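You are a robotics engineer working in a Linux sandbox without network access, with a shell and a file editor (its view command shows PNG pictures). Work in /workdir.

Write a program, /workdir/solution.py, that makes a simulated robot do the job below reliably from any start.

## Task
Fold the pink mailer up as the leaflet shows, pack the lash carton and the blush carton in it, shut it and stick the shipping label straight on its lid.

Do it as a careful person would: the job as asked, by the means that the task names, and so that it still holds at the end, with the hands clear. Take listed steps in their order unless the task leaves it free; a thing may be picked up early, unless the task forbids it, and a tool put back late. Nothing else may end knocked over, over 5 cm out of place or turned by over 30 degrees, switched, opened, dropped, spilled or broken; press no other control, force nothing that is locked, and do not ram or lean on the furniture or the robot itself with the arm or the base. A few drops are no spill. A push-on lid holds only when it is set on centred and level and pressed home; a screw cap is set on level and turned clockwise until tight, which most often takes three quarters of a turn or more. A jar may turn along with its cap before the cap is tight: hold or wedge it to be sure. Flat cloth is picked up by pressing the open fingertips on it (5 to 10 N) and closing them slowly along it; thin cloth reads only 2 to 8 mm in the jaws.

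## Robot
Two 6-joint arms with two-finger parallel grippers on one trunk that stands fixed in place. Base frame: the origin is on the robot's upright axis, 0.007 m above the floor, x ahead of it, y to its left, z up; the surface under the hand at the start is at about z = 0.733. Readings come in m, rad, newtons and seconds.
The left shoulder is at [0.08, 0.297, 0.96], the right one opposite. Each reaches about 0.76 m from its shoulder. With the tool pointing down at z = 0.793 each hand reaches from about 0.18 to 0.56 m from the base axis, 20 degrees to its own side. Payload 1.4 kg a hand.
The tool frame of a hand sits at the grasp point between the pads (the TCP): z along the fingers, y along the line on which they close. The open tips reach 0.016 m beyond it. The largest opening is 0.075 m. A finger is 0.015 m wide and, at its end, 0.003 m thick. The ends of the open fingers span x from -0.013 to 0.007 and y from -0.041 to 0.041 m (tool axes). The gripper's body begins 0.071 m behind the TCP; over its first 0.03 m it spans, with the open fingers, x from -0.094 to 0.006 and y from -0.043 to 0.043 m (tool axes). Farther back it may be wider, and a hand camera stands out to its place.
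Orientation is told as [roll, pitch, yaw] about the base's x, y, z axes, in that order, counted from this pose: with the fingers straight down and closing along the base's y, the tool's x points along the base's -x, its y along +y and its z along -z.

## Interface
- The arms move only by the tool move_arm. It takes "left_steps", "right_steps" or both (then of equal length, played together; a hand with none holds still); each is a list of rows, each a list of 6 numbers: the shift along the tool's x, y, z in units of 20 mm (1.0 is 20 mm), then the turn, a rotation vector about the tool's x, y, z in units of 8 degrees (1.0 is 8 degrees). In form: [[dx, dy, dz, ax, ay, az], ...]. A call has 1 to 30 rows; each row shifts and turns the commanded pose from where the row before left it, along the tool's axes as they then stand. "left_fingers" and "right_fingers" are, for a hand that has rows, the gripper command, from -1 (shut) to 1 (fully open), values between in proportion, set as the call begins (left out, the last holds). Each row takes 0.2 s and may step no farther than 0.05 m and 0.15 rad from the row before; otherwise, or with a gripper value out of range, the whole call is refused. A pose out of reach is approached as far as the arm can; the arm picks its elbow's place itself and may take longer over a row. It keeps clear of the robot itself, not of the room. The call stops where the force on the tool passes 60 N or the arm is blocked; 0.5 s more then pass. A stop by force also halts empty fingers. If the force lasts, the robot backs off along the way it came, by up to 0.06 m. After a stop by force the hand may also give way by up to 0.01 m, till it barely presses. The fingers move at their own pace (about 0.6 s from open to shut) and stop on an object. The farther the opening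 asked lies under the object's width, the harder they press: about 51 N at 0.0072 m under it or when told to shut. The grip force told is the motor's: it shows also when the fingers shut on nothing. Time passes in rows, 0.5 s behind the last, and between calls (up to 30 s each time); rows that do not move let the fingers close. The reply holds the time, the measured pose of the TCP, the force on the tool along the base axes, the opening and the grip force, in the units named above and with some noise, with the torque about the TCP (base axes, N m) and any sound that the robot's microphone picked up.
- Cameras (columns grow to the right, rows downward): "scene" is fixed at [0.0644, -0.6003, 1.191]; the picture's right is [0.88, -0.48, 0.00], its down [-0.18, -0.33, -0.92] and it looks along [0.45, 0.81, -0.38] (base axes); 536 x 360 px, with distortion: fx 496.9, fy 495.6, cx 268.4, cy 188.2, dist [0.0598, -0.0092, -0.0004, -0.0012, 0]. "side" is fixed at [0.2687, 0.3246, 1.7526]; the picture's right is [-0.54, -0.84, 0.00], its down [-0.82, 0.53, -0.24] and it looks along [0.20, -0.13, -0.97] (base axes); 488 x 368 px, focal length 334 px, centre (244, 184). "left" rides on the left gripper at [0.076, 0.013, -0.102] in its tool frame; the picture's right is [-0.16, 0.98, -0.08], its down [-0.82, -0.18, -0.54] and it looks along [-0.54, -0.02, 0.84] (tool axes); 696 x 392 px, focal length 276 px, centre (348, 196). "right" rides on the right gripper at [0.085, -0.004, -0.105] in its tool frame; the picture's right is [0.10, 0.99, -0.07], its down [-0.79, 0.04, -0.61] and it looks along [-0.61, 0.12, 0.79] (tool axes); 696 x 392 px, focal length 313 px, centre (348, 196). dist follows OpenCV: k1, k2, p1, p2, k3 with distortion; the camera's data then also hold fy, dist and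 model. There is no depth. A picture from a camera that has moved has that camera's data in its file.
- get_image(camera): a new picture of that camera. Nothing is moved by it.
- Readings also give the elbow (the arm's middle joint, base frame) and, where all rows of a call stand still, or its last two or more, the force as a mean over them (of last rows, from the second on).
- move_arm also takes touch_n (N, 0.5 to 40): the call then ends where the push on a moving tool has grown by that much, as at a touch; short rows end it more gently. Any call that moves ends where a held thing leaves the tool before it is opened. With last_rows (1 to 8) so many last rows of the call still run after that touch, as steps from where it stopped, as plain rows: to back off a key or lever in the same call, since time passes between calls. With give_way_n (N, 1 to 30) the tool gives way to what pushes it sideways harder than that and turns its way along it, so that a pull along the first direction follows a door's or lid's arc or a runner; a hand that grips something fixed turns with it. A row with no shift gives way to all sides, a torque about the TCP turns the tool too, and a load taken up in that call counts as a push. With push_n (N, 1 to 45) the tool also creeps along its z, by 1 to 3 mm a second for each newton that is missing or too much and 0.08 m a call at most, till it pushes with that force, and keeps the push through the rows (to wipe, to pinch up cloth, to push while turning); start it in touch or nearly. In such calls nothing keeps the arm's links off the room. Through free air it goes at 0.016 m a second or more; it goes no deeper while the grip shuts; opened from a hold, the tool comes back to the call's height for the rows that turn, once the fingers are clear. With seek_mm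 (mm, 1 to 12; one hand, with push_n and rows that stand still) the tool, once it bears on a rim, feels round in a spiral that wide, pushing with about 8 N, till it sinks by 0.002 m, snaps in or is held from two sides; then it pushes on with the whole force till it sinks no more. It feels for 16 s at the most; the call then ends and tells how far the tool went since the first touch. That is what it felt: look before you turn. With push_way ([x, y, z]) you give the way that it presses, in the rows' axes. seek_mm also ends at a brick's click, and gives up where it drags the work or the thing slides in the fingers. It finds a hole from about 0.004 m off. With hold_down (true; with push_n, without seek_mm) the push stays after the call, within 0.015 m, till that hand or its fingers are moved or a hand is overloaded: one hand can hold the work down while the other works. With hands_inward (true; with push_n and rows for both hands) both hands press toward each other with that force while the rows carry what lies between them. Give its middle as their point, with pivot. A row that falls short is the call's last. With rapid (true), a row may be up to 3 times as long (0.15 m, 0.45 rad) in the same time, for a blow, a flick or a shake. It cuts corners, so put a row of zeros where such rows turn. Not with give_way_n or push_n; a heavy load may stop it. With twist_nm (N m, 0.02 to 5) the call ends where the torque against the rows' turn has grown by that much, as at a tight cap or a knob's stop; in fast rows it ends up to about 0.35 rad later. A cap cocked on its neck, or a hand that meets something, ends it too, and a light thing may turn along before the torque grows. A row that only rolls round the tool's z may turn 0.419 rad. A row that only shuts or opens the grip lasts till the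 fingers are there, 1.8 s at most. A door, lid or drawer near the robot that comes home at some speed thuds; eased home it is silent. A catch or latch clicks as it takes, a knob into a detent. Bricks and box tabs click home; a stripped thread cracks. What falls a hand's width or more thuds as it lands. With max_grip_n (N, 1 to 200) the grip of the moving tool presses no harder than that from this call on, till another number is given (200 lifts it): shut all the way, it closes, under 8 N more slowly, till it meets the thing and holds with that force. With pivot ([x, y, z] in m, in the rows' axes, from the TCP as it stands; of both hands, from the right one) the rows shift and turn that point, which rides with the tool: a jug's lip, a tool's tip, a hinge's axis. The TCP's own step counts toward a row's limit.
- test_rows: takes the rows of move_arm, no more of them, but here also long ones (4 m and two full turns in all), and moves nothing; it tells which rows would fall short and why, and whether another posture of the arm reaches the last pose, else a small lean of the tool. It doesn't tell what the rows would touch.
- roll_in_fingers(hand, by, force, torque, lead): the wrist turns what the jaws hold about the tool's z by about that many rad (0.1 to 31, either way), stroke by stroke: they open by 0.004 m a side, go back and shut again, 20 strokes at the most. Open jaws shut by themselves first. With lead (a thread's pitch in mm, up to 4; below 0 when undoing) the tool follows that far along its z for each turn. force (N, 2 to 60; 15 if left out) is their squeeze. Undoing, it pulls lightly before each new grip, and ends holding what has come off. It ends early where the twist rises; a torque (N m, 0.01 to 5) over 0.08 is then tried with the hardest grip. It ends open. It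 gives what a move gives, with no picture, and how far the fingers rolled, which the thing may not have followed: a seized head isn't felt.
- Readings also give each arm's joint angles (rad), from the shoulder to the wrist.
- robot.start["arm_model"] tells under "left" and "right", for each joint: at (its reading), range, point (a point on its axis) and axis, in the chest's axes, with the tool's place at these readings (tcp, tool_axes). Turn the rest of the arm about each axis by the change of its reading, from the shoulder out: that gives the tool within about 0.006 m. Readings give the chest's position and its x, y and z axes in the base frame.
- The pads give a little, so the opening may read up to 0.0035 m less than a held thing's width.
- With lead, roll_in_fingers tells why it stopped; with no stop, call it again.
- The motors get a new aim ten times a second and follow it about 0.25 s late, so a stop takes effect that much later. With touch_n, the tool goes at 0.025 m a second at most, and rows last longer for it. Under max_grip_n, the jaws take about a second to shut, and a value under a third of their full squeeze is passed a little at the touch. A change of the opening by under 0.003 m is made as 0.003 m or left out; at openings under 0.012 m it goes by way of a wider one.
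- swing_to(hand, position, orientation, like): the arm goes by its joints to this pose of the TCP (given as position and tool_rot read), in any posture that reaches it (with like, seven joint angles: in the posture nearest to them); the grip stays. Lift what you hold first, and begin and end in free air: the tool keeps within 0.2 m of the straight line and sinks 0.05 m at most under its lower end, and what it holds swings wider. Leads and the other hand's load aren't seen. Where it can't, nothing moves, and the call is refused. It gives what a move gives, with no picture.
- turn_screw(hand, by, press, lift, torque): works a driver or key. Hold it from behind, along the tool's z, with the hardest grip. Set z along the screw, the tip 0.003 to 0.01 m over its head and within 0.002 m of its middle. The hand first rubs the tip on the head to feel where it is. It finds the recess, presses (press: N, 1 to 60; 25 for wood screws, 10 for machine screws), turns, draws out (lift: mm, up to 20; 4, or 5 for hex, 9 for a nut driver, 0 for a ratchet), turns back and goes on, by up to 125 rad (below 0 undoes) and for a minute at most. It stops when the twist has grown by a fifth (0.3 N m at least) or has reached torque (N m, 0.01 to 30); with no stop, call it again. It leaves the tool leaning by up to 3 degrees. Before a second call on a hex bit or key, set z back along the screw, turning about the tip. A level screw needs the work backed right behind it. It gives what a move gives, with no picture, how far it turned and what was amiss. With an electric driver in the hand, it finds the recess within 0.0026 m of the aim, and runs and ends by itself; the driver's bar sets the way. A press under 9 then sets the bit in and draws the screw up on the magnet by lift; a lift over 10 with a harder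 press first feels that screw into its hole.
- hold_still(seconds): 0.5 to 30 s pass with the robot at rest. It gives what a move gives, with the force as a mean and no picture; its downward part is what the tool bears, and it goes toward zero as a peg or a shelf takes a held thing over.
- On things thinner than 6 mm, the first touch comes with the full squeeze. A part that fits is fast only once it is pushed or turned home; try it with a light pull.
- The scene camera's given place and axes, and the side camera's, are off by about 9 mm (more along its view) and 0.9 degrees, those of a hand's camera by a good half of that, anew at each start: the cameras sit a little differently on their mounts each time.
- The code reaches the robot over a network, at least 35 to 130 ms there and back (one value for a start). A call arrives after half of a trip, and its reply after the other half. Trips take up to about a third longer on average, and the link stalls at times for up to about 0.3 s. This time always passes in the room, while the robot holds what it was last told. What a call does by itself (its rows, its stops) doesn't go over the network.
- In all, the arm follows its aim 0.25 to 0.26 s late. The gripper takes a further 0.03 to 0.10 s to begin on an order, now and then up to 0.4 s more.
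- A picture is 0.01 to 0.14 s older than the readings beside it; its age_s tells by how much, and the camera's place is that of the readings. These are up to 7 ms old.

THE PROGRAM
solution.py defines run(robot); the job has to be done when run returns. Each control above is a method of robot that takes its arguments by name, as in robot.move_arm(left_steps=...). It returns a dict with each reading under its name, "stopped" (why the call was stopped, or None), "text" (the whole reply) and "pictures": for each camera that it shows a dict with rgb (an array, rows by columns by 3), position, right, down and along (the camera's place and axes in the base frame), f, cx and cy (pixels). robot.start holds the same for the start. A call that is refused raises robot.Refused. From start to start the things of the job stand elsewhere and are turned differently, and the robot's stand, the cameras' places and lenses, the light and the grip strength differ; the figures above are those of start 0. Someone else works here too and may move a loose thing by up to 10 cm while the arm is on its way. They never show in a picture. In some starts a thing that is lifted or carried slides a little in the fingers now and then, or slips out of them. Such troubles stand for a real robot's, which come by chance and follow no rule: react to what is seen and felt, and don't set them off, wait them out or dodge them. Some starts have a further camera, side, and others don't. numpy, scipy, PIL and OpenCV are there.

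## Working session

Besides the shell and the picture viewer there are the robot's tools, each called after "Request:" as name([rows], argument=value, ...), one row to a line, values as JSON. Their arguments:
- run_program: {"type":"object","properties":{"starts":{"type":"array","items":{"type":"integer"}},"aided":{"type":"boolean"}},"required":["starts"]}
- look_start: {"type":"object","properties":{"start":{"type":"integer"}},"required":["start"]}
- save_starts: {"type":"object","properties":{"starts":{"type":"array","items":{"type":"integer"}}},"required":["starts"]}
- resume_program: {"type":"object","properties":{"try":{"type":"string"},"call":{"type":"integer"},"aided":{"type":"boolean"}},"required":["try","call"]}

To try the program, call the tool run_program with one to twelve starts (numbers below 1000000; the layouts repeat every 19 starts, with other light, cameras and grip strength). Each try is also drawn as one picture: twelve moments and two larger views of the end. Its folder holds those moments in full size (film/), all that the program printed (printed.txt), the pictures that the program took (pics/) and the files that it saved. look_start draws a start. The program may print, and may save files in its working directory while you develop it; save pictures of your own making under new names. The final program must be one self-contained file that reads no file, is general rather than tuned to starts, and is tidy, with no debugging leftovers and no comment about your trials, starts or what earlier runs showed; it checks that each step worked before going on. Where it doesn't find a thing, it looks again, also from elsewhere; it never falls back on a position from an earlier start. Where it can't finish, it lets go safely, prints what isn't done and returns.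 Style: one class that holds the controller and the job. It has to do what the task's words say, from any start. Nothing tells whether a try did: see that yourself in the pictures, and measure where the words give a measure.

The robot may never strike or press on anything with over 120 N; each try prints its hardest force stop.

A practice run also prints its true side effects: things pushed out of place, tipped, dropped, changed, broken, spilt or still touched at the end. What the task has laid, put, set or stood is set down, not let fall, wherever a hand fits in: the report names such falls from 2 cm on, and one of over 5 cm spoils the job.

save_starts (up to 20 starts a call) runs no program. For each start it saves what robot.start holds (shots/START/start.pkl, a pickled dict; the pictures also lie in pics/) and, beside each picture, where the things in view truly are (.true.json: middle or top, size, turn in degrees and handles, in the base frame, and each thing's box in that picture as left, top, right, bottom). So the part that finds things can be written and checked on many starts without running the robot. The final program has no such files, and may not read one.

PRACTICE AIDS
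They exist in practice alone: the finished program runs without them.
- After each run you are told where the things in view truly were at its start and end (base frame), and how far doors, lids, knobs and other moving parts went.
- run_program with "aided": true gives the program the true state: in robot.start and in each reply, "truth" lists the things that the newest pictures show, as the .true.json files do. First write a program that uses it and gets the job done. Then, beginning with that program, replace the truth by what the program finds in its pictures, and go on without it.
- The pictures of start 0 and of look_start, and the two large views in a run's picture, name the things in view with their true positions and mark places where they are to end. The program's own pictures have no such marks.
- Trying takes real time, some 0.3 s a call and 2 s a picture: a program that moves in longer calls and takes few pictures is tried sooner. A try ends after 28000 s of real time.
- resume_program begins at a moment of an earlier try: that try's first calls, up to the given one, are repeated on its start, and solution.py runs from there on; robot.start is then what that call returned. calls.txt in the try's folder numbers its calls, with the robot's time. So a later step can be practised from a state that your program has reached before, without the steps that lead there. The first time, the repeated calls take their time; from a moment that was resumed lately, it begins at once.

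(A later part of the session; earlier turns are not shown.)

```bash
cd /workdir && python3 - <<'E'
from ed import sub
sub('f_lid','[2] < 95:','[2] < 92:')
sub('f_lid','right=[point(70, 0, 6)]','right=[point(72, 0, 6)]')
sub('f_lid','right=[point(72, 0, 7, -2)]','right=[point(74, 0, 8, -2)]')
E
./b.sh 99; time python3 sw2.py v=1 N=32
```

```text
29 BAD lift1 muf=1.06 mu=1.48 muc=0.42 mut=0.37 crease=0.84 hooked 59,114 turn 78,127 out 92,87 shut 92,87
['v=1', 'N=32'] ok 31 / 32 lift>5: 0 >15: 0 mean 1.0 xy [440.  35.] [5. 3.] yaw sd 1.5 ghost 1
real	1m39.380s
user	3m12.829s
sys	0m0.443s
```

```bash
cd /workdir && python3 - <<'E'
import sw2,re
i,c,t,*_=sw2.one((29,{}))
for l in t.split('\n')[-14:]: print(re.sub(r' F\[[^]]*\]| w[\d.]+| (?!l=|tf=|fw=)\w+=\d+','',l)[:200])
E
```

```text
[16 508.8] hooked l[1 3 0] r[ 0 1 -1] box[-0 1 0] -0 fw=90 l=59 tf=114 | R.tip>back:2 L.fing>tuck:3 L.pad>front:2
[17 512.5] above l[1 2 0] r[ 0 -1 -4] box[-0 1 0] -0 fw=89 l=58 tf=113 | L.pad>front:2 L.fing>tuck:2
[24 518.0] in116 l[ 0 0 -1] r[-1 2 7] box[-0 1 -0] -0 fw=88 l=70 tf=112 | L.pad>front:10 L.fing>tuck:4 R.tip>lid:21 L.tip>tuck:10 L.fin>tuck:6
[25 519.3] turn l[-1 -1 -7] r[-3 -7 -2] box[-3 -7 0] 1 fw=88 l=78 tf=127 | L.pad>front:11 R.tip>lid:21 L.tip>tuck:5 L.fin>tuck:5
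[26 521.0] out l[ 2 3 -1] r[ 3 1 -15] box[-2 -8 0] 2 fw=90 l=92 tf=87 | L.pad>front:4 R.tip>lid:8 L.tip>tuck:6
[28 526.0] shut l[0 2 1] r[ 1 0 -4] box[-2 -8 0] 2 fw=90 l=92 tf=87 | R.tip>lid:9
[30 528.3] seen 0% box[ 0 -0 0] 0 fw=90 l=92 tf=87 | 
[32 539.0] held r[ 3 -2 0] box[ 0 -0 -0] 0 fw=90 l=92 tf=87 | R.tip>lid:15
[33 540.7] off r[ 0 0 -2] box[ 0 -0 0] 0 fw=90 l=92 tf=87 | R.tip>lid:14
[35 543.2] seen 0% l-5 box[0 1 0] 2 fw=90 l=92 tf=88 | 
Trouble while shutting the lid: the lid is not home.
TROUBLE shut:2163 the lid is not home
troubled:2340 <attempt:2210 <experiment:2373 Exception('too many')
```

Request:
run_program(starts=[1035,1036,1040,1013,1007,1027,1032,1041,1042,1043,1044,1045], aided=true)

```text
start 1035: the program ran to its end; ended at 814 s after 579 calls; force stops 0; side effects: none; picture: runs/139_start1035/film.png
truly, at the start (base frame, m): pink mailer middle [0.439, 0.037, 0.74], turned -90.0 degrees; lash carton middle [0.579, 0.375, 0.748], turned 176.0 degrees; pink mailer inside top [0.443, 0.037, 0.742], turned -90.0 degrees; blush carton middle [0.627, 0.262, 0.748], turned -131.0 degrees; shipping label middle [0.562, -0.211, 0.814], turned -124.0 degrees; pink mailer right front ear middle [0.353, -0.083, 0.74], turned to -0.0 degrees (shut 90.0, open 0.0); pink mailer right outer wall middle [0.44, -0.093, 0.74], turned to -0.0 degrees (shut 90.0, open 0.0); pink mailer right wall top middle [0.44, -0.128, 0.74], turned to 0.0 degrees (shut 90.0, open 0.0); pink mailer right inner wall middle [0.44, -0.162, 0.74], turned to 0.0 degrees (shut 90.0, open 0.0); pink mailer front wall middle [0.352, 0.037, 0.74], turned to 0.0 degrees (shut 90.0, open 0.0); pink mailer right back ear middle [0.526, -0.083, 0.74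], turned to 0.0 degrees (shut 90.0, open 0.0); pink mailer back wall middle [0.528, 0.037, 0.74], turned to -0.0 degrees (shut 90.0, open 0.0); pink mailer left front ear middle [0.353, 0.157, 0.74], turned to -0.0 degrees (shut 90.0, open 0.0); label feeder middle [0.596, -0.233, 0.776], turned -124.0 degrees; pink mailer left outer wall middle [0.439, 0.167, 0.74], turned to -0.0 degrees (shut 90.0, open 0.0); pink mailer right lid wing middle [0.614, -0.073, 0.74], turned to 0.0 degrees (shut 90.0, open 0.0)
truly, at the end (base frame, m): shipping label middle [0.466, 0.044, 0.803], turned -86.0 degrees; pink mailer left wall top middle [0.464, 0.138, 0.804], turned to 87.1 degrees (shut 90.0, open 0.0); pink mailer left inner wall middle [0.464, 0.135, 0.773], turned to 92.2 degrees (shut 90.0, open 0.0); pink mailer right wall top middle [0.472, -0.052, 0.804], turned to 89.2 degrees (shut 90.0, open 0.0); pink mailer right outer wall middle [0.472, -0.055, 0.772], turned to 89.6 degrees (shut 90.0, open 0.0); pink mailer right inner wall middle [0.471, -0.048, 0.773], turned to 90.2 degrees (shut 90.0, open 0.0); pink mailer lid middle [0.468, 0.043, 0.801], turned to 91.5 degrees (shut 90.0, open 0.0); label feeder middle [0.596, -0.233, 0.776], turned -124.0 degrees; pink mailer tuck flap middle [0.414, 0.041, 0.771], turned to 88.1 degrees (shut 90.0, open 0.0); pink mailer front wall middle [0.411, 0.041, 0.772], turned to 89.4 degrees (shut 90.0, open 0.0); pink mailer back wall middle [0.524, 0.046, 0.772], turned to 90.9 degrees (shut 90.0, open 0.0)
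truly, parts that move: pink mailer right front ear turns from 90 (shut) to 0 (open) degrees: -0 at the start, -0 to 169.2 on the way, 89.5 at the end; pink mailer right outer wall turns from 90 (shut) to 0 (open) degrees: -0 at the start, -2.7 to 90.4 on the way, 89.6 at the end; pink mailer right wall top turns from 90 (shut) to 0 (open) degrees: 0 at the start, 0 to 97.7 on the way, 89.2 at the end; pink mailer right inner wall turns from 90 (shut) to 0 (open) degrees: 0 at the start, 0 to 105.2 on the way, 90.2 at the end; pink mailer front wall turns from 90 (shut) to 0 (open) degrees: 0 at the start, 0 to 126 on the way, 89.4 at the end; pink mailer right back ear turns from 90 (shut) to 0 (open) degrees: 0 at the start, -43.9 to 168.8 on the way, 89.5 at the end; pink mailer back wall turns from 90 (shut) to 0 (open) degrees: -0 at the start, -0 to 162.2 on the way, 90.9 at the end; pink mailer left front ear turns from 90 (shut) to 0 (open) degrees: -0 at the start, -0 to 160.5 on the way, 89.5 at the end

start 1036: the program ran to its end; ended at 833 s after 608 calls; force stops 0; side effects: none; picture: runs/139_start1036/film.png
truly, at the start (base frame, m): pink mailer middle [0.301, 0.164, 0.749], turned -108.0 degrees; lash carton middle [0.575, 0.371, 0.756], turned 18.0 degrees; pink mailer inside top [0.305, 0.163, 0.751], turned -108.0 degrees; blush carton middle [0.356, 0.461, 0.757], turned -146.0 degrees; shipping label middle [0.512, -0.244, 0.823], turned -78.0 degrees; pink mailer right inner wall middle [0.239, -0.025, 0.749], turned to 0.0 degrees (shut 90.0, open 0.0); pink mailer right wall top middle [0.25, 0.007, 0.749], turned to 0.0 degrees (shut 90.0, open 0.0); pink mailer left outer wall middle [0.341, 0.288, 0.749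], turned to -0.0 degrees (shut 90.0, open 0.0); pink mailer left front ear middle [0.256, 0.305, 0.749], turned to -0.0 degrees (shut 90.0, open 0.0); pink mailer right outer wall middle [0.26, 0.04, 0.749], turned to -0.0 degrees (shut 90.0, open 0.0); pink mailer left wall top middle [0.352, 0.321, 0.749], turned to 0.0 degrees (shut 90.0, open 0.0); pink mailer right back ear middle [0.346, 0.023, 0.749], turned to 0.0 degrees (shut 90.0, open 0.0); pink mailer left inner wall middle [0.363, 0.353, 0.749], turned to 0.0 degrees (shut 90.0, open 0.0); pink mailer left back ear middle [0.42, 0.251, 0.749], turned to 0.0 degrees (shut 90.0, open 0.0); pink mailer right front ear middle [0.181, 0.077, 0.749], turned to -0.0 degrees (shut 90.0, open 0.0); pink mailer front wall middle [0.217, 0.191, 0.749], turned to 0.0 degrees (shut 90.0, open 0.0)
truly, at the end (base frame, m): pink mailer middle [0.438, 0.056, 0.749], turned -86.0 degrees; shipping label middle [0.437, 0.06, 0.817], turned -86.0 degrees; pink mailer left wall top middle [0.431, 0.151, 0.812], turned to 88.0 degrees (shut 90.0, open 0.0); pink mailer right wall top middle [0.444, -0.039, 0.813], turned to 85.5 degrees (shut 90.0, open 0.0); pink mailer left lid wing middle [0.431, 0.143, 0.792], turned to 88.9 degrees (shut 90.0, open 0.0); pink mailer left outer wall middle [0.431, 0.154, 0.781], turned to 89.6 degrees (shut 90.0, open 0.0); pink mailer right lid wing middle [0.443, -0.031, 0.791], turned to 88.9 degrees (shut 90.0, open 0.0); pink mailer left inner wall middle [0.431, 0.147, 0.782], turned to 91.4 degrees (shut 90.0, open 0.0); pink mailer right outer wall middle [0.444, -0.042, 0.781], turned to 89.6 degrees (shut 90.0, open 0.0); pink mailer right inner wall middle [0.444, -0.035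, 0.782], turned to 93.8 degrees (shut 90.0, open 0.0); label feeder middle [0.552, -0.235, 0.785], turned -78.0 degrees; pink mailer lid middle [0.438, 0.056, 0.815], turned to 86.5 degrees (shut 90.0, open 0.0); pink mailer tuck flap middle [0.384, 0.052, 0.789], turned to 92.9 degrees (shut 90.0, open 0.0); pink mailer front wall middle [0.381, 0.052, 0.781], turned to 89.4 degrees (shut 90.0, open 0.0); pink mailer back wall middle [0.493, 0.06, 0.781], turned to 90.9 degrees (shut 90.0, open 0.0); mailer leaflet middle [0.761, -0.001, 0.88], turned -88.0 degrees
truly, parts that move: pink mailer right inner wall turns from 90 (shut) to 0 (open) degrees: 0 at the start, 0 to 108.8 on the way, 93.8 at the end; pink mailer right wall top turns from 90 (shut) to 0 (open) degrees: 0 at the start, 0 to 92.1 on the way, 85.5 at the end; pink mailer left outer wall turns from 90 (shut) to 0 (open) degrees: -0 at the start, -6.9 to 90.4 on the way, 89.6 at the end; pink mailer left front ear turns from 90 (shut) to 0 (open) degrees: -0 at the start, -0 to 157 on the way, 89.5 at the end; pink mailer right outer wall turns from 90 (shut) to 0 (open) degrees: -0 at the start, -2.7 to 90.4 on the way, 89.6 at the end; pink mailer left wall top turns from 90 (shut) to 0 (open) degrees: 0 at the start, 0 to 99.3 on the way, 88 at the end; pink mailer right back ear turns from 90 (shut) to 0 (open) degrees: 0 at the start, -16.3 to 145.3 on the way, 89.5 at the end; pink mailer left inner wall turns from 90 (shut) to 0 (open) degrees: 0 at the start, 0 to 104.7 on the way, 91.4 at the end
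Trouble while sticking the label on: the label does not lie straight on the lid.
Trouble while sticking the label on: the mailer was lost from sight.
Trouble while sticking the label on: the mailer was lost from sight.
Trouble while sticking the label on: the mailer was lost from sight.

start 1040: the program ran to its end; ended at 818 s after 561 calls; force stops 0; side effects: none; picture: runs/139_start1040/film.png
truly, at the start (base frame, m): pink mailer middle [0.401, 0.072, 0.741], turned -77.0 degrees; lash carton middle [0.481, 0.36, 0.748], turned -154.0 degrees; pink mailer inside top [0.405, 0.073, 0.742], turned -77.0 degrees; blush carton middle [0.652, 0.398, 0.748], turned 136.0 degrees; shipping label middle [0.524, -0.24, 0.815], turned -49.0 degrees; pink mailer right front ear middle [0.343, -0.064, 0.741], turned to -0.0 degrees (shut 90.0, open 0.0); pink mailer left inner wall middle [0.358, 0.267, 0.741], turned to 0.0 degrees (shut 90.0, open 0.0); pink mailer left wall top middle [0.366, 0.233, 0.741], turned to 0.0 degrees (shut 90.0, open 0.0); pink mailer left front ear middle [0.291, 0.171, 0.741], turned to -0.0 degrees (shut 90.0, open 0.0); pink mailer left outer wall middle [0.373, 0.199, 0.741], turned to -0.0 degrees (shut 90.0, open 0.0); pink mailer right outer wall middle [0.429, -0.055, 0.741], turned to -0.0 degrees (shut 90.0, open 0.0); pink mailer right wall top middle [0.437, -0.089, 0.741], turned to 0.0 degrees (shut 90.0, open 0.0); pink mailer front wall middle [0.316, 0.053, 0.741], turned to 0.0 degrees (shut 90.0, open 0.0); pink mailer right inner wall middle [0.444, -0.122, 0.741], turned to 0.0 degrees (shut 90.0, open 0.0); pink mailer left back ear middle [0.46, 0.208, 0.741], turned to 0.0 degrees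 (shut 90.0, open 0.0); pink mailer right back ear middle [0.512, -0.026, 0.741], turned to 0.0 degrees (shut 90.0, open 0.0)
truly, at the end (base frame, m): shipping label middle [0.44, 0.056, 0.803], turned -91.0 degrees; pink mailer left wall top middle [0.443, 0.152, 0.804], turned to 85.5 degrees (shut 90.0, open 0.0); pink mailer left outer wall middle [0.443, 0.156, 0.773], turned to 89.6 degrees (shut 90.0, open 0.0); pink mailer left inner wall middle [0.442, 0.149, 0.774], turned to 93.8 degrees (shut 90.0, open 0.0); pink mailer right wall top middle [0.438, -0.038, 0.804], turned to 87.4 degrees (shut 90.0, open 0.0); pink mailer right outer wall middle [0.438, -0.041, 0.773], turned to 89.6 degrees (shut 90.0, open 0.0); pink mailer right inner wall middle [0.438, -0.034, 0.773], turned to 91.9 degrees (shut 90.0, open 0.0); pink mailer right lid wing middle [0.44, -0.03, 0.778], turned to 89.1 degrees (shut 90.0, open 0.0); pink mailer lid middle [0.441, 0.057, 0.802], turned to 91.4 degrees (shut 90.0, open 0.0); label feeder middle [0.555, -0.213, 0.777], turned -49.0 degrees; pink mailer tuck flap middle [0.387, 0.058, 0.771], turned to 88.2 degrees (shut 90.0, open 0.0); pink mailer front wall middle [0.384, 0.059, 0.772], turned to 89.3 degrees (shut 90.0, open 0.0); pink mailer back wall middle [0.496, 0.056, 0.773], turned to 91.0 degrees (shut 90.0, open 0.0); mailer leaflet middle [0.84, 0.108, 0.872], turned -96.0 degrees
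truly, parts that move: pink mailer right front ear turns from 90 (shut) to 0 (open) degrees: -0 at the start, -1.4 to 167.9 on the way, 89.5 at the end; pink mailer left inner wall turns from 90 (shut) to 0 (open) degrees: 0 at the start, 0 to 102.7 on the way, 93.8 at the end; pink mailer left wall top turns from 90 (shut) to 0 (open) degrees: 0 at the start, 0 to 98.3 on the way, 85.5 at the end; pink mailer left front ear turns from 90 (shut) to 0 (open) degrees: -0 at the start, -0 to 157.8 on the way, 89.5 at the end; pink mailer left outer wall turns from 90 (shut) to 0 (open) degrees: -0 at the start, -12.8 to 90.4 on the way, 89.6 at the end; pink mailer right outer wall turns from 90 (shut) to 0 (open) degrees: -0 at the start, -0.7 to 90.4 on the way, 89.6 at the end; pink mailer right wall top turns from 90 (shut) to 0 (open) degrees: 0 at the start, 0 to 97.5 on the way, 87.4 at the end; pink mailer front wall turns from 90 (shut) to 0 (open) degrees: 0 at the start, 0 to 120.4 on the way, 89.3 at the end

start 1013: the program ran to its end; ended at 873 s after 623 calls; force stops 0; side effects: none; picture: runs/139_start1013/film.png
truly, at the start (base frame, m): pink mailer middle [0.543, -0.074, 0.745], turned 85.0 degrees; lash carton middle [0.442, 0.169, 0.751], turned 150.0 degrees; pink mailer inside top [0.539, -0.074, 0.746], turned 85.0 degrees; blush carton middle [0.713, 0.104, 0.752], turned -174.0 degrees; shipping label middle [0.279, -0.461, 0.818], turned -108.0 degrees; pink mailer left lid wing middle [0.359, -0.17, 0.745], turned to 0.0 degrees (shut 90.0, open 0.0); pink mailer left back ear middle [0.446, -0.187, 0.745], turned to 0.0 degrees (shut 90.0, open 0.0); pink mailer lid middle [0.369, -0.06, 0.745], turned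 to -0.0 degrees (shut 90.0, open 0.0); pink mailer tuck flap middle [0.286, -0.053, 0.745], turned to -0.0 degrees (shut 90.0, open 0.0); pink mailer back wall middle [0.455, -0.067, 0.745], turned to -0.0 degrees (shut 90.0, open 0.0); pink mailer left outer wall middle [0.532, -0.204, 0.745], turned to -0.0 degrees (shut 90.0, open 0.0); pink mailer left wall top middle [0.529, -0.239, 0.745], turned to 0.0 degrees (shut 90.0, open 0.0); pink mailer left inner wall middle [0.526, -0.273, 0.745], turned to 0.0 degrees (shut 90.0, open 0.0); label feeder middle [0.317, -0.473, 0.781], turned -108.0 degrees; pink mailer right lid wing middle [0.378, 0.05, 0.745], turned to 0.0 degrees (shut 90.0, open 0.0); pink mailer right back ear middle [0.467, 0.052, 0.745], turned to 0.0 degrees (shut 90.0, open 0.0)
truly, at the end (base frame, m): shipping label middle [0.433, 0.022, 0.807], turned -72.0 degrees; pink mailer left wall top middle [0.414, 0.11, 0.808], turned to 85.5 degrees (shut 90.0, open 0.0); pink mailer left inner wall middle [0.415, 0.106, 0.777], turned to 93.8 degrees (shut 90.0, open 0.0); pink mailer right wall top middle [0.463, -0.074, 0.808], turned to 85.7 degrees (shut 90.0, open 0.0); pink mailer right outer wall middle [0.464, -0.078, 0.776], turned to 89.6 degrees (shut 90.0, open 0.0); pink mailer right inner wall middle [0.462, -0.071, 0.777], turned to 93.6 degrees (shut 90.0, open 0.0); pink mailer lid middle [0.439, 0.018, 0.805], turned to 91.5 degrees (shut 90.0, open 0.0); pink mailer back wall middle [0.493, 0.032, 0.776], turned to 91.0 degrees (shut 90.0, open 0.0); pink mailer front wall middle [0.384, 0.003, 0.776], turned to 89.5 degrees (shut 90.0, open 0.0); pink mailer tuck flap middle [0.387, 0.004, 0.775], turned to 88.1 degrees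 (shut 90.0, open 0.0); label feeder middle [0.317, -0.473, 0.781], turned -108.0 degrees
truly, parts that move: pink mailer left lid wing turns from 90 (shut) to 0 (open) degrees: 0 at the start, -2.1 to 167.4 on the way, 89.1 at the end; pink mailer left back ear turns from 90 (shut) to 0 (open) degrees: 0 at the start, -78.5 to 172 on the way, 89.5 at the end; pink mailer lid turns from 90 (shut) to 0 (open) degrees: -0 at the start, -68.2 to 91.5 on the way, 91.5 at the end; pink mailer tuck flap turns from 90 (shut) to 0 (open) degrees: -0 at the start, -0 to 127 on the way, 88.1 at the end; pink mailer back wall turns from 90 (shut) to 0 (open) degrees: -0 at the start, -0 to 162.4 on the way, 91 at the end; pink mailer left outer wall turns from 90 (shut) to 0 (open) degrees: -0 at the start, -13.6 to 90.4 on the way, 89.6 at the end; pink mailer left wall top turns from 90 (shut) to 0 (open) degrees: 0 at the start, 0 to 98.1 on the way, 85.5 at the end; pink mailer left inner wall turns from 90 (shut) to 0 (open) degrees: 0 at the start, 0 to 107.3 on the way, 93.8 at the end

start 1007: the program ran to its end; ended at 883 s after 605 calls; force stops 0; side effects: none; picture: runs/139_start1007/film.png
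truly, at the start (base frame, m): pink mailer middle [0.448, 0.125, 0.734], turned -116.0 degrees; lash carton middle [0.499, 0.513, 0.742], turned -24.0 degrees; pink mailer inside top [0.452, 0.124, 0.736], turned -116.0 degrees; blush carton middle [0.406, 0.391, 0.741], turned -83.0 degrees; shipping label middle [0.472, -0.224, 0.808], turned -63.0 degrees; pink mailer right front ear middle [0.317, 0.057, 0.734], turned to -0.0 degrees (shut 90.0, open 0.0); pink mailer right wall top middle [0.375, -0.022, 0.734], turned to 0.0 degrees (shut 90.0, open 0.0); pink mailer right inner wall middle [0.36, -0.053, 0.734], turned to 0.0 degrees (shut 90.0, open 0.0); pink mailer right outer wall middle [0.39, 0.009, 0.734], turned to -0.0 degrees (shut 90.0, open 0.0); pink mailer front wall middle [0.37, 0.164, 0.734], turned to 0.0 degrees (shut 90.0, open 0.0); pink mailer left front ear middle [0.424, 0.271, 0.734], turned to -0.0 degrees (shut 90.0, open 0.0); pink mailer right back ear middle [0.472, -0.021, 0.734], turned to 0.0 degrees (shut 90.0, open 0.0); pink mailer left outer wall middle [0.506, 0.242, 0.734], turned to -0.0 degrees (shut 90.0, open 0.0); pink mailer left wall top middle [0.521, 0.273, 0.734], turned to 0.0 degrees (shut 90.0, open 0.0); pink mailer left inner wall middle [0.537, 0.304, 0.734], turned to 0.0 degrees (shut 90.0, open 0.0); pink mailer back wall middle [0.527, 0.086, 0.734], turned to -0.0 degrees (shut 90.0, open 0.0)
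truly, at the end (base frame, m): shipping label middle [0.442, 0.082, 0.797], turned -86.0 degrees; pink mailer left wall top middle [0.439, 0.179, 0.798], turned to 86.8 degrees (shut 90.0, open 0.0); pink mailer left inner wall middle [0.439, 0.175, 0.767], turned to 92.5 degrees (shut 90.0, open 0.0); pink mailer right wall top middle [0.449, -0.012, 0.798], turned to 87.0 degrees (shut 90.0, open 0.0); label feeder middle [0.508, -0.206, 0.77], turned -64.0 degrees; pink mailer right outer wall middle [0.449, -0.015, 0.766], turned to 89.6 degrees (shut 90.0, open 0.0); pink mailer right inner wall middle [0.449, -0.008, 0.767], turned to 92.4 degrees (shut 90.0, open 0.0); pink mailer right lid wing middle [0.449, -0.004, 0.772], turned to 89.1 degrees (shut 90.0, open 0.0); pink mailer lid middle [0.444, 0.084, 0.795], turned to 91.4 degrees (shut 90.0, open 0.0); pink mailer back wall middle [0.5, 0.086, 0.766], turned to 91.0 degrees (shut 90.0, open 0.0); pink mailer tuck flap middle [0.39, 0.081, 0.765], turned to 88.2 degrees (shut 90.0, open 0.0); pink mailer front wall middle [0.387, 0.081, 0.766], turned to 89.3 degrees (shut 90.0, open 0.0)
truly, parts that move: pink mailer right front ear turns from 90 (shut) to 0 (open) degrees: -0 at the start, -3.4 to 167.1 on the way, 89.5 at the end; pink mailer right wall top turns from 90 (shut) to 0 (open) degrees: 0 at the start, 0 to 98.9 on the way, 87 at the end; pink mailer right inner wall turns from 90 (shut) to 0 (open) degrees: 0 at the start, 0 to 109.6 on the way, 92.4 at the end; pink mailer right outer wall turns from 90 (shut) to 0 (open) degrees: -0 at the start, -1.3 to 90.4 on the way, 89.6 at the end; pink mailer front wall turns from 90 (shut) to 0 (open) degrees: 0 at the start, 0 to 120.3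 on the way, 89.3 at the end; pink mailer left front ear turns from 90 (shut) to 0 (open) degrees: -0 at the start, -0 to 156.9 on the way, 89.5 at the end; pink mailer right back ear turns from 90 (shut) to 0 (open) degrees: 0 at the start, -44.9 to 169 on the way, 89.5 at the end; pink mailer left outer wall turns from 90 (shut) to 0 (open) degrees: -0 at the start, -8.8 to 90.4 on the way, 89.6 at the end

start 1027: the program ran to its end; ended at 896 s after 637 calls; force stops 0; side effects: none; picture: runs/139_start1027/film.png
truly, at the start (base frame, m): pink mailer middle [0.48, -0.071, 0.751], turned 98.0 degrees; lash carton middle [0.362, 0.16, 0.759], turned -79.0 degrees; pink mailer inside top [0.476, -0.072, 0.753], turned 98.0 degrees; blush carton middle [0.524, 0.339, 0.758], turned 86.0 degrees; shipping label middle [0.455, -0.429, 0.825], turned -96.0 degrees; pink mailer lid middle [0.307, -0.094, 0.751], turned to -0.0 degrees (shut 90.0, open 0.0); pink mailer left lid wing middle [0.321, -0.204, 0.751], turned to 0.0 degrees (shut 90.0, open 0.0); pink mailer tuck flap middle [0.225, -0.105, 0.751], turned to -0.0 degrees (shut 90.0, open 0.0); pink mailer back wall middle [0.393, -0.083, 0.751], turned to -0.0 degrees (shut 90.0, open 0.0); pink mailer right back ear middle [0.378, 0.036, 0.751], turned to 0.0 degrees (shut 90.0, open 0.0); pink mailer right lid wing middle [0.292, 0.015, 0.751], turned to 0.0 degrees (shut 90.0, open 0.0); pink mailer left back ear middle [0.41, -0.202, 0.751], turned to 0.0 degrees (shut 90.0, open 0.0); pink mailer right inner wall middle [0.453, 0.126, 0.751], turned to 0.0 degrees (shut 90.0, open 0.0); pink mailer right wall top middle [0.458, 0.092, 0.751], turned to 0.0 degrees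 (shut 90.0, open 0.0); pink mailer right outer wall middle [0.463, 0.058, 0.751], turned to -0.0 degrees (shut 90.0, open 0.0); pink mailer left outer wall middle [0.497, -0.2, 0.751], turned to -0.0 degrees (shut 90.0, open 0.0)
truly, at the end (base frame, m): shipping label middle [0.431, 0.016, 0.814], turned -91.0 degrees; pink mailer left wall top middle [0.435, 0.11, 0.814], turned to 85.8 degrees (shut 90.0, open 0.0); pink mailer right wall top middle [0.429, -0.08, 0.814], turned to 87.1 degrees (shut 90.0, open 0.0); pink mailer left inner wall middle [0.435, 0.106, 0.784], turned to 93.6 degrees (shut 90.0, open 0.0); pink mailer right outer wall middle [0.429, -0.083, 0.783], turned to 89.6 degrees (shut 90.0, open 0.0); pink mailer right inner wall middle [0.429, -0.076, 0.783], turned to 92.3 degrees (shut 90.0, open 0.0); pink mailer lid middle [0.432, 0.015, 0.812], turned to 91.3 degrees (shut 90.0, open 0.0); pink mailer tuck flap middle [0.378, 0.017, 0.781], turned to 88.3 degrees (shut 90.0, open 0.0); pink mailer front wall middle [0.375, 0.017, 0.782], turned to 89.3 degrees (shut 90.0, open 0.0); pink mailer back wall middle [0.488, 0.013, 0.783], turned to 91.1 degrees (shut 90.0, open 0.0); label feeder middle [0.496, -0.433, 0.787], turned -96.0 degrees
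truly, parts that move: pink mailer lid turns from 90 (shut) to 0 (open) degrees: -0 at the start, -66.6 to 91.5 on the way, 91.3 at the end; pink mailer left lid wing turns from 90 (shut) to 0 (open) degrees: 0 at the start, 0 to 159 on the way, 89.1 at the end; pink mailer tuck flap turns from 90 (shut) to 0 (open) degrees: -0 at the start, -0 to 129.4 on the way, 88.3 at the end; pink mailer back wall turns from 90 (shut) to 0 (open) degrees: -0 at the start, -0 to 162.3 on the way, 91.1 at the end; pink mailer right back ear turns from 90 (shut) to 0 (open) degrees: 0 at the start, -44.3 to 166.5 on the way, 89.5 at the end; pink mailer right lid wing turns from 90 (shut) to 0 (open) degrees: 0 at the start, 0 to 165 on the way, 89.2 at the end; pink mailer left back ear turns from 90 (shut) to 0 (open) degrees: 0 at the start, -78.3 to 171.1 on the way, 89.5 at the end; pink mailer right inner wall turns from 90 (shut) to 0 (open) degrees: 0 at the start, 0 to 107 on the way, 92.3 at the end

start 1032: the program ran to its end; ended at 880 s after 639 calls; force stops 0; side effects: none; picture: runs/139_start1032/film.png
truly, at the start (base frame, m): pink mailer middle [0.543, -0.074, 0.745], turned 85.0 degrees; lash carton middle [0.442, 0.169, 0.751], turned 150.0 degrees; pink mailer inside top [0.539, -0.074, 0.746], turned 85.0 degrees; blush carton middle [0.713, 0.104, 0.752], turned -174.0 degrees; shipping label middle [0.279, -0.461, 0.818], turned -108.0 degrees; pink mailer left lid wing middle [0.359, -0.17, 0.745], turned to 0.0 degrees (shut 90.0, open 0.0); pink mailer tuck flap middle [0.286, -0.053, 0.745], turned to -0.0 degrees (shut 90.0, open 0.0); pink mailer lid middle [0.369, -0.06, 0.745], turned to -0.0 degrees (shut 90.0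, open 0.0); pink mailer left back ear middle [0.446, -0.187, 0.745], turned to 0.0 degrees (shut 90.0, open 0.0); pink mailer back wall middle [0.455, -0.067, 0.745], turned to -0.0 degrees (shut 90.0, open 0.0); pink mailer right lid wing middle [0.378, 0.05, 0.745], turned to 0.0 degrees (shut 90.0, open 0.0); pink mailer left outer wall middle [0.532, -0.204, 0.745], turned to -0.0 degrees (shut 90.0, open 0.0); pink mailer right back ear middle [0.467, 0.052, 0.745], turned to 0.0 degrees (shut 90.0, open 0.0); pink mailer left wall top middle [0.529, -0.239, 0.745], turned to 0.0 degrees (shut 90.0, open 0.0); pink mailer left inner wall middle [0.526, -0.273, 0.745], turned to 0.0 degrees (shut 90.0, open 0.0); label feeder middle [0.317, -0.473, 0.781], turned -108.0 degrees
truly, at the end (base frame, m): shipping label middle [0.446, 0.031, 0.807], turned -68.0 degrees; pink mailer left wall top middle [0.418, 0.119, 0.808], turned to 85.8 degrees (shut 90.0, open 0.0); pink mailer left outer wall middle [0.416, 0.122, 0.776], turned to 89.6 degrees (shut 90.0, open 0.0); pink mailer left inner wall middle [0.419, 0.115, 0.777], turned to 93.5 degrees (shut 90.0, open 0.0); pink mailer right wall top middle [0.479, -0.061, 0.808], turned to 86.7 degrees (shut 90.0, open 0.0); pink mailer right outer wall middle [0.48, -0.065, 0.776], turned to 89.6 degrees (shut 90.0, open 0.0); pink mailer right lid wing middle [0.477, -0.054, 0.782], turned to 89.1 degrees (shut 90.0, open 0.0); pink mailer right inner wall middle [0.478, -0.058, 0.777], turned to 92.6 degrees (shut 90.0, open 0.0); pink mailer lid middle [0.449, 0.029, 0.805], turned to 91.3 degrees (shut 90.0, open 0.0); pink mailer back wall middle [0.501, 0.047, 0.776], turned to 91.1 degrees (shut 90.0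, open 0.0); pink mailer front wall middle [0.394, 0.01, 0.776], turned to 89.2 degrees (shut 90.0, open 0.0); pink mailer tuck flap middle [0.397, 0.011, 0.775], turned to 88.3 degrees (shut 90.0, open 0.0); label feeder middle [0.317, -0.473, 0.781], turned -108.0 degrees
truly, parts that move: pink mailer left lid wing turns from 90 (shut) to 0 (open) degrees: 0 at the start, 0 to 169.6 on the way, 89.9 at the end; pink mailer tuck flap turns from 90 (shut) to 0 (open) degrees: -0 at the start, -0 to 129.1 on the way, 88.3 at the end; pink mailer lid turns from 90 (shut) to 0 (open) degrees: -0 at the start, -68.6 to 91.5 on the way, 91.3 at the end; pink mailer left back ear turns from 90 (shut) to 0 (open) degrees: 0 at the start, -78.7 to 172 on the way, 89.5 at the end; pink mailer back wall turns from 90 (shut) to 0 (open) degrees: -0 at the start, -0 to 162.4 on the way, 91.1 at the end; pink mailer right lid wing turns from 90 (shut) to 0 (open) degrees: 0 at the start, 0 to 163.4 on the way, 89.1 at the end; pink mailer left outer wall turns from 90 (shut) to 0 (open) degrees: -0 at the start, -11.4 to 90.4 on the way, 89.6 at the end; pink mailer right back ear turns from 90 (shut) to 0 (open) degrees: 0 at the start, -45 to 169.2 on the way, 89.5 at the end

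start 1041: the program ran to its end; ended at 853 s after 586 calls; force stops 0; side effects: none; picture: runs/139_start1041/film.png
truly, at the start (base frame, m): pink mailer middle [0.354, 0.031, 0.743], turned -89.0 degrees; lash carton middle [0.266, 0.363, 0.75], turned 163.0 degrees; pink mailer inside top [0.358, 0.031, 0.745], turned -89.0 degrees; blush carton middle [0.383, 0.398, 0.751], turned -34.0 degrees; shipping label middle [0.498, -0.21, 0.817], turned -74.0 degrees; pink mailer right front ear middle [0.27, -0.091, 0.743], turned to -0.0 degrees (shut 90.0, open 0.0); pink mailer front wall middle [0.267, 0.029, 0.743], turned to 0.0 degrees (shut 90.0, open 0.0); pink mailer left inner wall middle [0.35, 0.23, 0.743], turned to 0.0 degrees (shut 90.0, open 0.0); pink mailer left wall top middle [0.35, 0.196, 0.743], turned to 0.0 degrees (shut 90.0, open 0.0); pink mailer right outer wall middle [0.357, -0.099, 0.743], turned to -0.0 degrees (shut 90.0, open 0.0); pink mailer left outer wall middle [0.351, 0.161, 0.743], turned to -0.0 degrees (shut 90.0, open 0.0); pink mailer left front ear middle [0.265, 0.149, 0.743], turned to -0.0 degrees (shut 90.0, open 0.0); pink mailer right wall top middle [0.358, -0.134, 0.743], turned to 0.0 degrees (shut 90.0, open 0.0); pink mailer right inner wall middle [0.359, -0.168, 0.743], turned to 0.0 degrees (shut 90.0, open 0.0); pink mailer left back ear middle [0.438, 0.153, 0.743], turned to 0.0 degrees (shut 90.0, open 0.0); pink mailer right back ear middle [0.444, -0.087, 0.743], turned to 0.0 degrees (shut 90.0, open 0.0)
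truly, at the end (base frame, m): shipping label middle [0.418, 0.08, 0.807], turned -91.0 degrees; pink mailer left wall top middle [0.419, 0.174, 0.806], turned to 86.3 degrees (shut 90.0, open 0.0); pink mailer left inner wall middle [0.419, 0.17, 0.776], turned to 93.0 degrees (shut 90.0, open 0.0); pink mailer right wall top middle [0.416, -0.016, 0.806], turned to 88.7 degrees (shut 90.0, open 0.0); pink mailer right outer wall middle [0.416, -0.02, 0.775], turned to 89.6 degrees (shut 90.0, open 0.0); pink mailer right inner wall middle [0.416, -0.013, 0.775], turned to 90.7 degrees (shut 90.0, open 0.0); pink mailer lid middle [0.418, 0.079, 0.805], turned to 90.2 degrees (shut 90.0, open 0.0); label feeder middle [0.537, -0.198, 0.779], turned -74.0 degrees; pink mailer tuck flap middle [0.363, 0.08, 0.776], turned to 89.4 degrees (shut 90.0, open 0.0); pink mailer front wall middle [0.36, 0.08, 0.774], turned to 89.4 degrees (shut 90.0, open 0.0); pink mailer back wall middle [0.473, 0.078, 0.775], turned to 91.0 degrees (shut 90.0, open 0.0); mailer leaflet middle [0.785, 0.137, 0.874], turned -83.0 degrees
truly, parts that move: pink mailer right front ear turns from 90 (shut) to 0 (open) degrees: -0 at the start, -0.1 to 166.5 on the way, 89.5 at the end; pink mailer front wall turns from 90 (shut) to 0 (open) degrees: 0 at the start, 0 to 124.3 on the way, 89.4 at the end; pink mailer left inner wall turns from 90 (shut) to 0 (open) degrees: 0 at the start, 0 to 106.2 on the way, 93 at the end; pink mailer left wall top turns from 90 (shut) to 0 (open) degrees: 0 at the start, 0 to 98.4 on the way, 86.3 at the end; pink mailer right outer wall turns from 90 (shut) to 0 (open) degrees: -0 at the start, -3.1 to 90.4 on the way, 89.6 at the end; pink mailer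 left outer wall turns from 90 (shut) to 0 (open) degrees: -0 at the start, -5.9 to 90.4 on the way, 89.6 at the end; pink mailer left front ear turns from 90 (shut) to 0 (open) degrees: -0 at the start, -0 to 156 on the way, 89.5 at the end; pink mailer right wall top turns from 90 (shut) to 0 (open) degrees: 0 at the start, 0 to 98.1 on the way, 88.7 at the end

start 1042: the program ran to its end; ended at 916 s after 651 calls; force stops 0; side effects: none; picture: runs/139_start1042/film.png
truly, at the start (base frame, m): pink mailer middle [0.403, 0.027, 0.748], turned -72.0 degrees; lash carton middle [0.348, 0.333, 0.755], turned 87.0 degrees; pink mailer inside top [0.407, 0.028, 0.749], turned -72.0 degrees; blush carton middle [0.651, 0.378, 0.755], turned -75.0 degrees; shipping label middle [0.575, -0.238, 0.821], turned -74.0 degrees; pink mailer front wall middle [0.32, -0.001, 0.748], turned to 0.0 degrees (shut 90.0, open 0.0); pink mailer right front ear middle [0.359, -0.114, 0.748], turned to -0.0 degrees (shut 90.0, open 0.0); pink mailer left front ear middle [0.283, 0.113, 0.748], turned to -0.0 degrees (shut 90.0, open 0.0); pink mailer left inner wall middle [0.34, 0.216, 0.748], turned to 0.0 degrees (shut 90.0, open 0.0); pink mailer left wall top middle [0.351, 0.183, 0.748], turned to 0.0 degrees (shut 90.0, open 0.0); pink mailer right outer wall middle [0.444, -0.097, 0.748], turned to -0.0 degrees (shut 90.0, open 0.0); pink mailer left outer wall middle [0.362, 0.15, 0.748], turned to -0.0 degrees (shut 90.0, open 0.0); pink mailer right wall top middle [0.455, -0.13, 0.748], turned to 0.0 degrees (shut 90.0, open 0.0); pink mailer right inner wall middle [0.466, -0.162, 0.748], turned to 0.0 degrees (shut 90.0, open 0.0);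 pink mailer left back ear middle [0.447, 0.168, 0.748], turned to 0.0 degrees (shut 90.0, open 0.0); pink mailer back wall middle [0.487, 0.055, 0.748], turned to -0.0 degrees (shut 90.0, open 0.0)
truly, at the end (base frame, m): shipping label middle [0.413, 0.025, 0.81], turned -93.0 degrees; pink mailer left wall top middle [0.418, 0.122, 0.811], turned to 85.2 degrees (shut 90.0, open 0.0); pink mailer right wall top middle [0.406, -0.068, 0.811], turned to 86.3 degrees (shut 90.0, open 0.0); pink mailer left inner wall middle [0.418, 0.118, 0.78], turned to 94.1 degrees (shut 90.0, open 0.0); pink mailer right outer wall middle [0.406, -0.071, 0.78], turned to 89.6 degrees (shut 90.0, open 0.0); pink mailer right inner wall middle [0.406, -0.064, 0.78], turned to 93.0 degrees (shut 90.0, open 0.0); pink mailer right lid wing middle [0.408, -0.06, 0.785], turned to 90.1 degrees (shut 90.0, open 0.0); pink mailer lid middle [0.412, 0.027, 0.808], turned to 91.3 degrees (shut 90.0, open 0.0); pink mailer front wall middle [0.355, 0.031, 0.779], turned to 89.3 degrees (shut 90.0, open 0.0); pink mailer tuck flap middle [0.358, 0.031, 0.778], turned to 88.3 degrees (shut 90.0, open 0.0); pink mailer back wall middle [0.468, 0.024, 0.779], turned to 91.1 degrees (shut 90.0, open 0.0); label feeder middle [0.614, -0.227, 0.784], turned -74.0 degrees; mailer leaflet middle [0.804, 0.042, 0.879], turned -90.0 degrees
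truly, parts that move: pink mailer front wall turns from 90 (shut) to 0 (open) degrees: 0 at the start, 0 to 124.3 on the way, 89.3 at the end; pink mailer right front ear turns from 90 (shut) to 0 (open) degrees: -0 at the start, -1.9 to 164.6 on the way, 89.5 at the end; pink mailer left front ear turns from 90 (shut) to 0 (open) degrees: -0 at the start, -0 to 153.2 on the way, 89.5 at the end; pink mailer left inner wall turns from 90 (shut) to 0 (open) degrees: 0 at the start, 0 to 110.9 on the way, 94.1 at the end; pink mailer left wall top turns from 90 (shut) to 0 (open) degrees: 0 at the start, 0 to 98 on the way, 85.2 at the end; pink mailer right outer wall turns from 90 (shut) to 0 (open) degrees: -0 at the start, -1.3 to 90.4 on the way, 89.6 at the end; pink mailer left outer wall turns from 90 (shut) to 0 (open) degrees: -0 at the start, -11.7 to 90.4 on the way, 89.6 at the end; pink mailer right wall top turns from 90 (shut) to 0 (open) degrees: 0 at the start, 0 to 97.9 on the way, 86.3 at the end
Trouble while shutting the lid: the tuck flap did not stay in.

start 1043: the program ran to its end; ended at 793 s after 572 calls; force stops 0; side effects: none; picture: runs/139_start1043/film.png
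truly, at the start (base frame, m): pink mailer middle [0.446, 0.031, 0.745], turned -128.0 degrees; lash carton middle [0.711, 0.212, 0.752], turned 154.0 degrees; pink mailer inside top [0.449, 0.029, 0.746], turned -128.0 degrees; blush carton middle [0.557, 0.375, 0.752], turned -151.0 degrees; shipping label middle [0.576, -0.304, 0.818], turned -112.0 degrees; pink mailer right front ear middle [0.304, -0.01, 0.745], turned to -0.0 degrees (shut 90.0, open 0.0); pink mailer right inner wall middle [0.323, -0.126, 0.745], turned to 0.0 degrees (shut 90.0, open 0.0); pink mailer right wall top middle [0.344, -0.099, 0.745], turned to 0.0 degrees (shut 90.0, open 0.0); pink mailer right outer wall middle [0.366, -0.071, 0.745], turned to -0.0 degrees (shut 90.0, open 0.0); pink mailer left front ear middle [0.451, 0.179, 0.745], turned to -0.0 degrees (shut 90.0, open 0.0); pink mailer front wall middle [0.377, 0.085, 0.745], turned to 0.0 degrees (shut 90.0, open 0.0); pink mailer right back ear middle [0.44, -0.117, 0.745], turned to 0.0 degrees (shut 90.0, open 0.0); pink mailer left outer wall middle [0.526, 0.134, 0.745], turned to -0.0 degrees (shut 90.0, open 0.0); pink mailer left wall top middle [0.547, 0.161, 0.745], turned to 0.0 degrees (shut 90.0, open 0.0); pink mailer left inner wall middle [0.568, 0.188, 0.745], turned to 0.0 degrees (shut 90.0, open 0.0); pink mailer back wall middle [0.515, -0.023, 0.745], turned to -0.0 degrees (shut 90.0, open 0.0)
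truly, at the end (base frame, m): shipping label middle [0.442, 0.031, 0.807], turned -92.0 degrees; pink mailer left wall top middle [0.445, 0.124, 0.808], turned to 86.8 degrees (shut 90.0, open 0.0); pink mailer left outer wall middle [0.445, 0.128, 0.776], turned to 89.6 degrees (shut 90.0, open 0.0); pink mailer right wall top middle [0.439, -0.066, 0.808], turned to 85.1 degrees (shut 90.0, open 0.0); pink mailer left inner wall middle [0.445, 0.12, 0.777], turned to 92.5 degrees (shut 90.0, open 0.0); pink mailer right outer wall middle [0.439, -0.069, 0.776], turned to 89.6 degrees (shut 90.0, open 0.0); pink mailer right inner wall middle [0.439, -0.062, 0.777], turned to 94.2 degrees (shut 90.0, open 0.0); pink mailer lid middle [0.442, 0.029, 0.805], turned to 91.3 degrees (shut 90.0, open 0.0); pink mailer front wall middle [0.385, 0.031, 0.776], turned to 89.3 degrees (shut 90.0, open 0.0); pink mailer tuck flap middle [0.388, 0.031, 0.775], turned to 88.3 degrees (shut 90.0, open 0.0); pink mailer back wall middle [0.498, 0.027, 0.776], turned to 91.1 degrees (shut 90.0, open 0.0); label feeder middle [0.613, -0.319, 0.781], turned -112.0 degrees
truly, parts that move: pink mailer right front ear turns from 90 (shut) to 0 (open) degrees: -0 at the start, -1.6 to 170.4 on the way, 89.5 at the end; pink mailer right inner wall turns from 90 (shut) to 0 (open) degrees: 0 at the start, 0 to 109.3 on the way, 94.2 at the end; pink mailer right wall top turns from 90 (shut) to 0 (open) degrees: 0 at the start, 0 to 97.3 on the way, 85.1 at the end; pink mailer right outer wall turns from 90 (shut) to 0 (open) degrees: -0 at the start, -1.4 to 90.4 on the way, 89.6 at the end; pink mailer left front ear turns from 90 (shut) to 0 (open) degrees: -0 at the start,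 -0 to 158.2 on the way, 89.5 at the end; pink mailer front wall turns from 90 (shut) to 0 (open) degrees: 0 at the start, 0 to 119.2 on the way, 89.3 at the end; pink mailer right back ear turns from 90 (shut) to 0 (open) degrees: 0 at the start, -44.6 to 166.9 on the way, 89.5 at the end; pink mailer left outer wall turns from 90 (shut) to 0 (open) degrees: -0 at the start, -11.7 to 90.4 on the way, 89.6 at the end

start 1044: the program ran to its end; ended at 819 s after 590 calls; force stops 0; side effects: none; picture: runs/139_start1044/film.png
truly, at the start (base frame, m): pink mailer middle [0.401, -0.124, 0.732], turned -99.0 degrees; lash carton middle [0.479, 0.153, 0.739], turned 37.0 degrees; pink mailer inside top [0.405, -0.125, 0.733], turned -99.0 degrees; blush carton middle [0.557, 0.27, 0.74], turned -18.0 degrees; shipping label middle [0.446, -0.536, 0.805], turned -91.0 degrees; pink mailer right front ear middle [0.296, -0.229, 0.732], turned to -0.0 degrees (shut 90.0, open 0.0); pink mailer right outer wall middle [0.38, -0.252, 0.732], turned to -0.0 degrees (shut 90.0, open 0.0); pink mailer right wall top middle [0.375, -0.287, 0.732], turned to 0.0 degrees (shut 90.0, open 0.0); pink mailer front wall middle [0.314, -0.11, 0.732], turned to 0.0 degrees (shut 90.0, open 0.0); pink mailer right inner wall middle [0.369, -0.321, 0.732], turned to 0.0 degrees (shut 90.0, open 0.0); pink mailer right back ear middle [0.467, -0.256, 0.732], turned to 0.0 degrees (shut 90.0, open 0.0); pink mailer back wall middle [0.488, -0.138, 0.732], turned to -0.0 degrees (shut 90.0, open 0.0); pink mailer left front ear middle [0.334, 0.008, 0.732], turned to -0.0 degrees (shut 90.0, open 0.0); pink mailer right lid wing middle [0.556, -0.26,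 0.732], turned to 0.0 degrees (shut 90.0, open 0.0); pink mailer left outer wall middle [0.421, 0.004, 0.732], turned to -0.0 degrees (shut 90.0, open 0.0); pink mailer lid middle [0.573, -0.151, 0.732], turned to -0.0 degrees (shut 90.0, open 0.0)
truly, at the end (base frame, m): pink mailer middle [0.348, 0.101, 0.788], turned -144.0 degrees; lash carton middle [0.334, 0.077, 0.755], turned -144.0 degrees; pink mailer inside top [0.349, 0.1, 0.784], turned -144.0 degrees; blush carton middle [0.397, 0.123, 0.758], turned 126.0 degrees; shipping label middle [0.446, -0.536, 0.805], turned -91.0 degrees; pink mailer tuck flap middle [0.424, -0.002, 0.835], turned to 70.4 degrees (shut 90.0, open 0.0); pink mailer right lid wing middle [0.328, -0.02, 0.787], turned to 87.9 degrees (shut 90.0, open 0.0); pink mailer left outer wall middle [0.446, 0.134, 0.788], turned to 89.6 degrees (shut 90.0, open 0.0); pink mailer right wall top middle [0.309, -0.006, 0.789], turned to 88.5 degrees (shut 90.0, open 0.0); pink mailer left inner wall middle [0.441, 0.129, 0.788], turned to 93.4 degrees (shut 90.0, open 0.0); pink mailer front wall middle [0.366, 0.076, 0.845], turned to 89.3 degrees (shut 90.0, open 0.0); pink mailer right outer wall middle [0.287, 0.017, 0.788], turned to 89.6 degrees (shut 90.0, open 0.0); pink mailer left wall top middle [0.462, 0.107, 0.789], turned to 85.9 degrees (shut 90.0, open 0.0); pink mailer right inner wall middle [0.294, 0.021, 0.788], turned to 90.8 degrees (shut 90.0, open 0.0); pink mailer lid middle [0.409, 0.019, 0.771], turned to 45.4 degrees (shut 90.0, open 0.0); pink mailer back wall middle [0.367, 0.075, 0.732], turned to 89.6 degrees (shut 90.0, open 0.0)
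truly, parts that move: pink mailer right front ear turns from 90 (shut) to 0 (open) degrees: -0 at the start, -0 to 170 on the way, 89.5 at the end; pink mailer right outer wall turns from 90 (shut) to 0 (open) degrees: -0 at the start, -2.6 to 90.4 on the way, 89.6 at the end; pink mailer right wall top turns from 90 (shut) to 0 (open) degrees: 0 at the start, 0 to 98.4 on the way, 88.5 at the end; pink mailer front wall turns from 90 (shut) to 0 (open) degrees: 0 at the start, 0 to 122.8 on the way, 89.3 at the end; pink mailer right inner wall turns from 90 (shut) to 0 (open) degrees: 0 at the start, 0 to 105.5 on the way, 90.8 at the end; pink mailer right back ear turns from 90 (shut) to 0 (open) degrees: 0 at the start, -44.5 to 167.8 on the way, 89.5 at the end; pink mailer back wall turns from 90 (shut) to 0 (open) degrees: -0 at the start, -0 to 162.4 on the way, 89.6 at the end; pink mailer left front ear turns from 90 (shut) to 0 (open) degrees: -0 at the start, -0 to 160.1 on the way, 89.5 at the end
Trouble while shutting the lid: the tuck flap did not stay in.
Trouble while shutting the lid: the right hand can't reach [437.  64. 859.].
Trouble while shutting the lid: the right hand can't reach [422.  65. 859.].
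Trouble while shutting the lid: the right hand can't reach [423.  61. 859.].

start 1045: the program ran to its end; ended at 816 s after 542 calls; force stops 0; side effects: none; picture: runs/139_start1045/film.png
truly, at the start (base frame, m): pink mailer middle [0.448, 0.125, 0.734], turned -116.0 degrees; lash carton middle [0.499, 0.513, 0.742], turned -24.0 degrees; pink mailer inside top [0.452, 0.124, 0.736], turned -116.0 degrees; blush carton middle [0.406, 0.391, 0.741], turned -83.0 degrees; shipping label middle [0.472, -0.224, 0.808], turned -63.0 degrees; pink mailer right front ear middle [0.317, 0.057, 0.734], turned to -0.0 degrees (shut 90.0, open 0.0); pink mailer right inner wall middle [0.36, -0.053, 0.734], turned to 0.0 degrees (shut 90.0, open 0.0); pink mailer right wall top middle [0.375, -0.022, 0.734], turned to 0.0 degrees (shut 90.0, open 0.0); pink mailer right outer wall middle [0.39, 0.009, 0.734], turned to -0.0 degrees (shut 90.0, open 0.0); pink mailer left front ear middle [0.424, 0.271, 0.734], turned to -0.0 degrees (shut 90.0, open 0.0); pink mailer front wall middle [0.37, 0.164, 0.734], turned to 0.0 degrees (shut 90.0, open 0.0); pink mailer right back ear middle [0.472, -0.021, 0.734], turned to 0.0 degrees (shut 90.0, open 0.0); pink mailer left outer wall middle [0.506, 0.242, 0.734], turned to -0.0 degrees (shut 90.0, open 0.0); pink mailer left wall top middle [0.521, 0.273, 0.734], turned to 0.0 degrees (shut 90.0, open 0.0); pink mailer back wall middle [0.527, 0.086, 0.734], turned to -0.0 degrees (shut 90.0, open 0.0); pink mailer left inner wall middle [0.537, 0.304, 0.734], turned to 0.0 degrees (shut 90.0, open 0.0)
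truly, at the end (base frame, m): pink mailer middle [0.444, 0.083, 0.734], turned -87.0 degrees; shipping label middle [0.444, 0.08, 0.797], turned -86.0 degrees; pink mailer left wall top middle [0.439, 0.178, 0.798], turned to 87.2 degrees (shut 90.0, open 0.0); pink mailer left outer wall middle [0.439, 0.181, 0.766], turned to 89.6 degrees (shut 90.0, open 0.0); pink mailer left inner wall middle [0.439, 0.174, 0.767], turned to 92.1 degrees (shut 90.0, open 0.0); pink mailer right wall top middle [0.449, -0.012, 0.798], turned to 87.4 degrees (shut 90.0, open 0.0); label feeder middle [0.508, -0.206, 0.77], turned -64.0 degrees; pink mailer right outer wall middle [0.449, -0.016, 0.766], turned to 89.6 degrees (shut 90.0, open 0.0); pink mailer right inner wall middle [0.449, -0.009, 0.767], turned to 91.9 degrees (shut 90.0, open 0.0); pink mailer lid middle [0.444, 0.083, 0.795], turned to 91.3 degrees (shut 90.0, open 0.0); pink mailer back wall middle [0.5, 0.086, 0.766], turned to 91.1 degrees (shut 90.0, open 0.0); pink mailer tuck flap middle [0.39, 0.08, 0.765], turned to 88.3 degrees (shut 90.0, open 0.0); pink mailer front wall middle [0.387, 0.08, 0.766], turned to 89.3 degrees (shut 90.0, open 0.0)
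truly, parts that move: pink mailer right front ear turns from 90 (shut) to 0 (open) degrees: -0 at the start, -2.7 to 169.2 on the way, 89.5 at the end; pink mailer right inner wall turns from 90 (shut) to 0 (open) degrees: 0 at the start, 0 to 108.1 on the way, 91.9 at the end; pink mailer right wall top turns from 90 (shut) to 0 (open) degrees: 0 at the start, 0 to 98.5 on the way, 87.4 at the end; pink mailer right outer wall turns from 90 (shut) to 0 (open) degrees: -0 at the start, -1.4 to 90.4 on the way, 89.6 at the end; pink mailer left front ear turns from 90 (shut) to 0 (open) degrees: -0 at the start, -0 to 159.7 on the way, 89.5 at the end; pink mailer front wall turns from 90 (shut) to 0 (open) degrees: 0 at the start, 0 to 120.5 on the way, 89.3 at the end; pink mailer right back ear turns from 90 (shut) to 0 (open) degrees: 0 at the start, -45.2 to 164.2 on the way, 89.5 at the end; pink mailer left outer wall turns from 90 (shut) to 0 (open) degrees: -0 at the start, -7.5 to 90.4 on the way, 89.6 at the end
```

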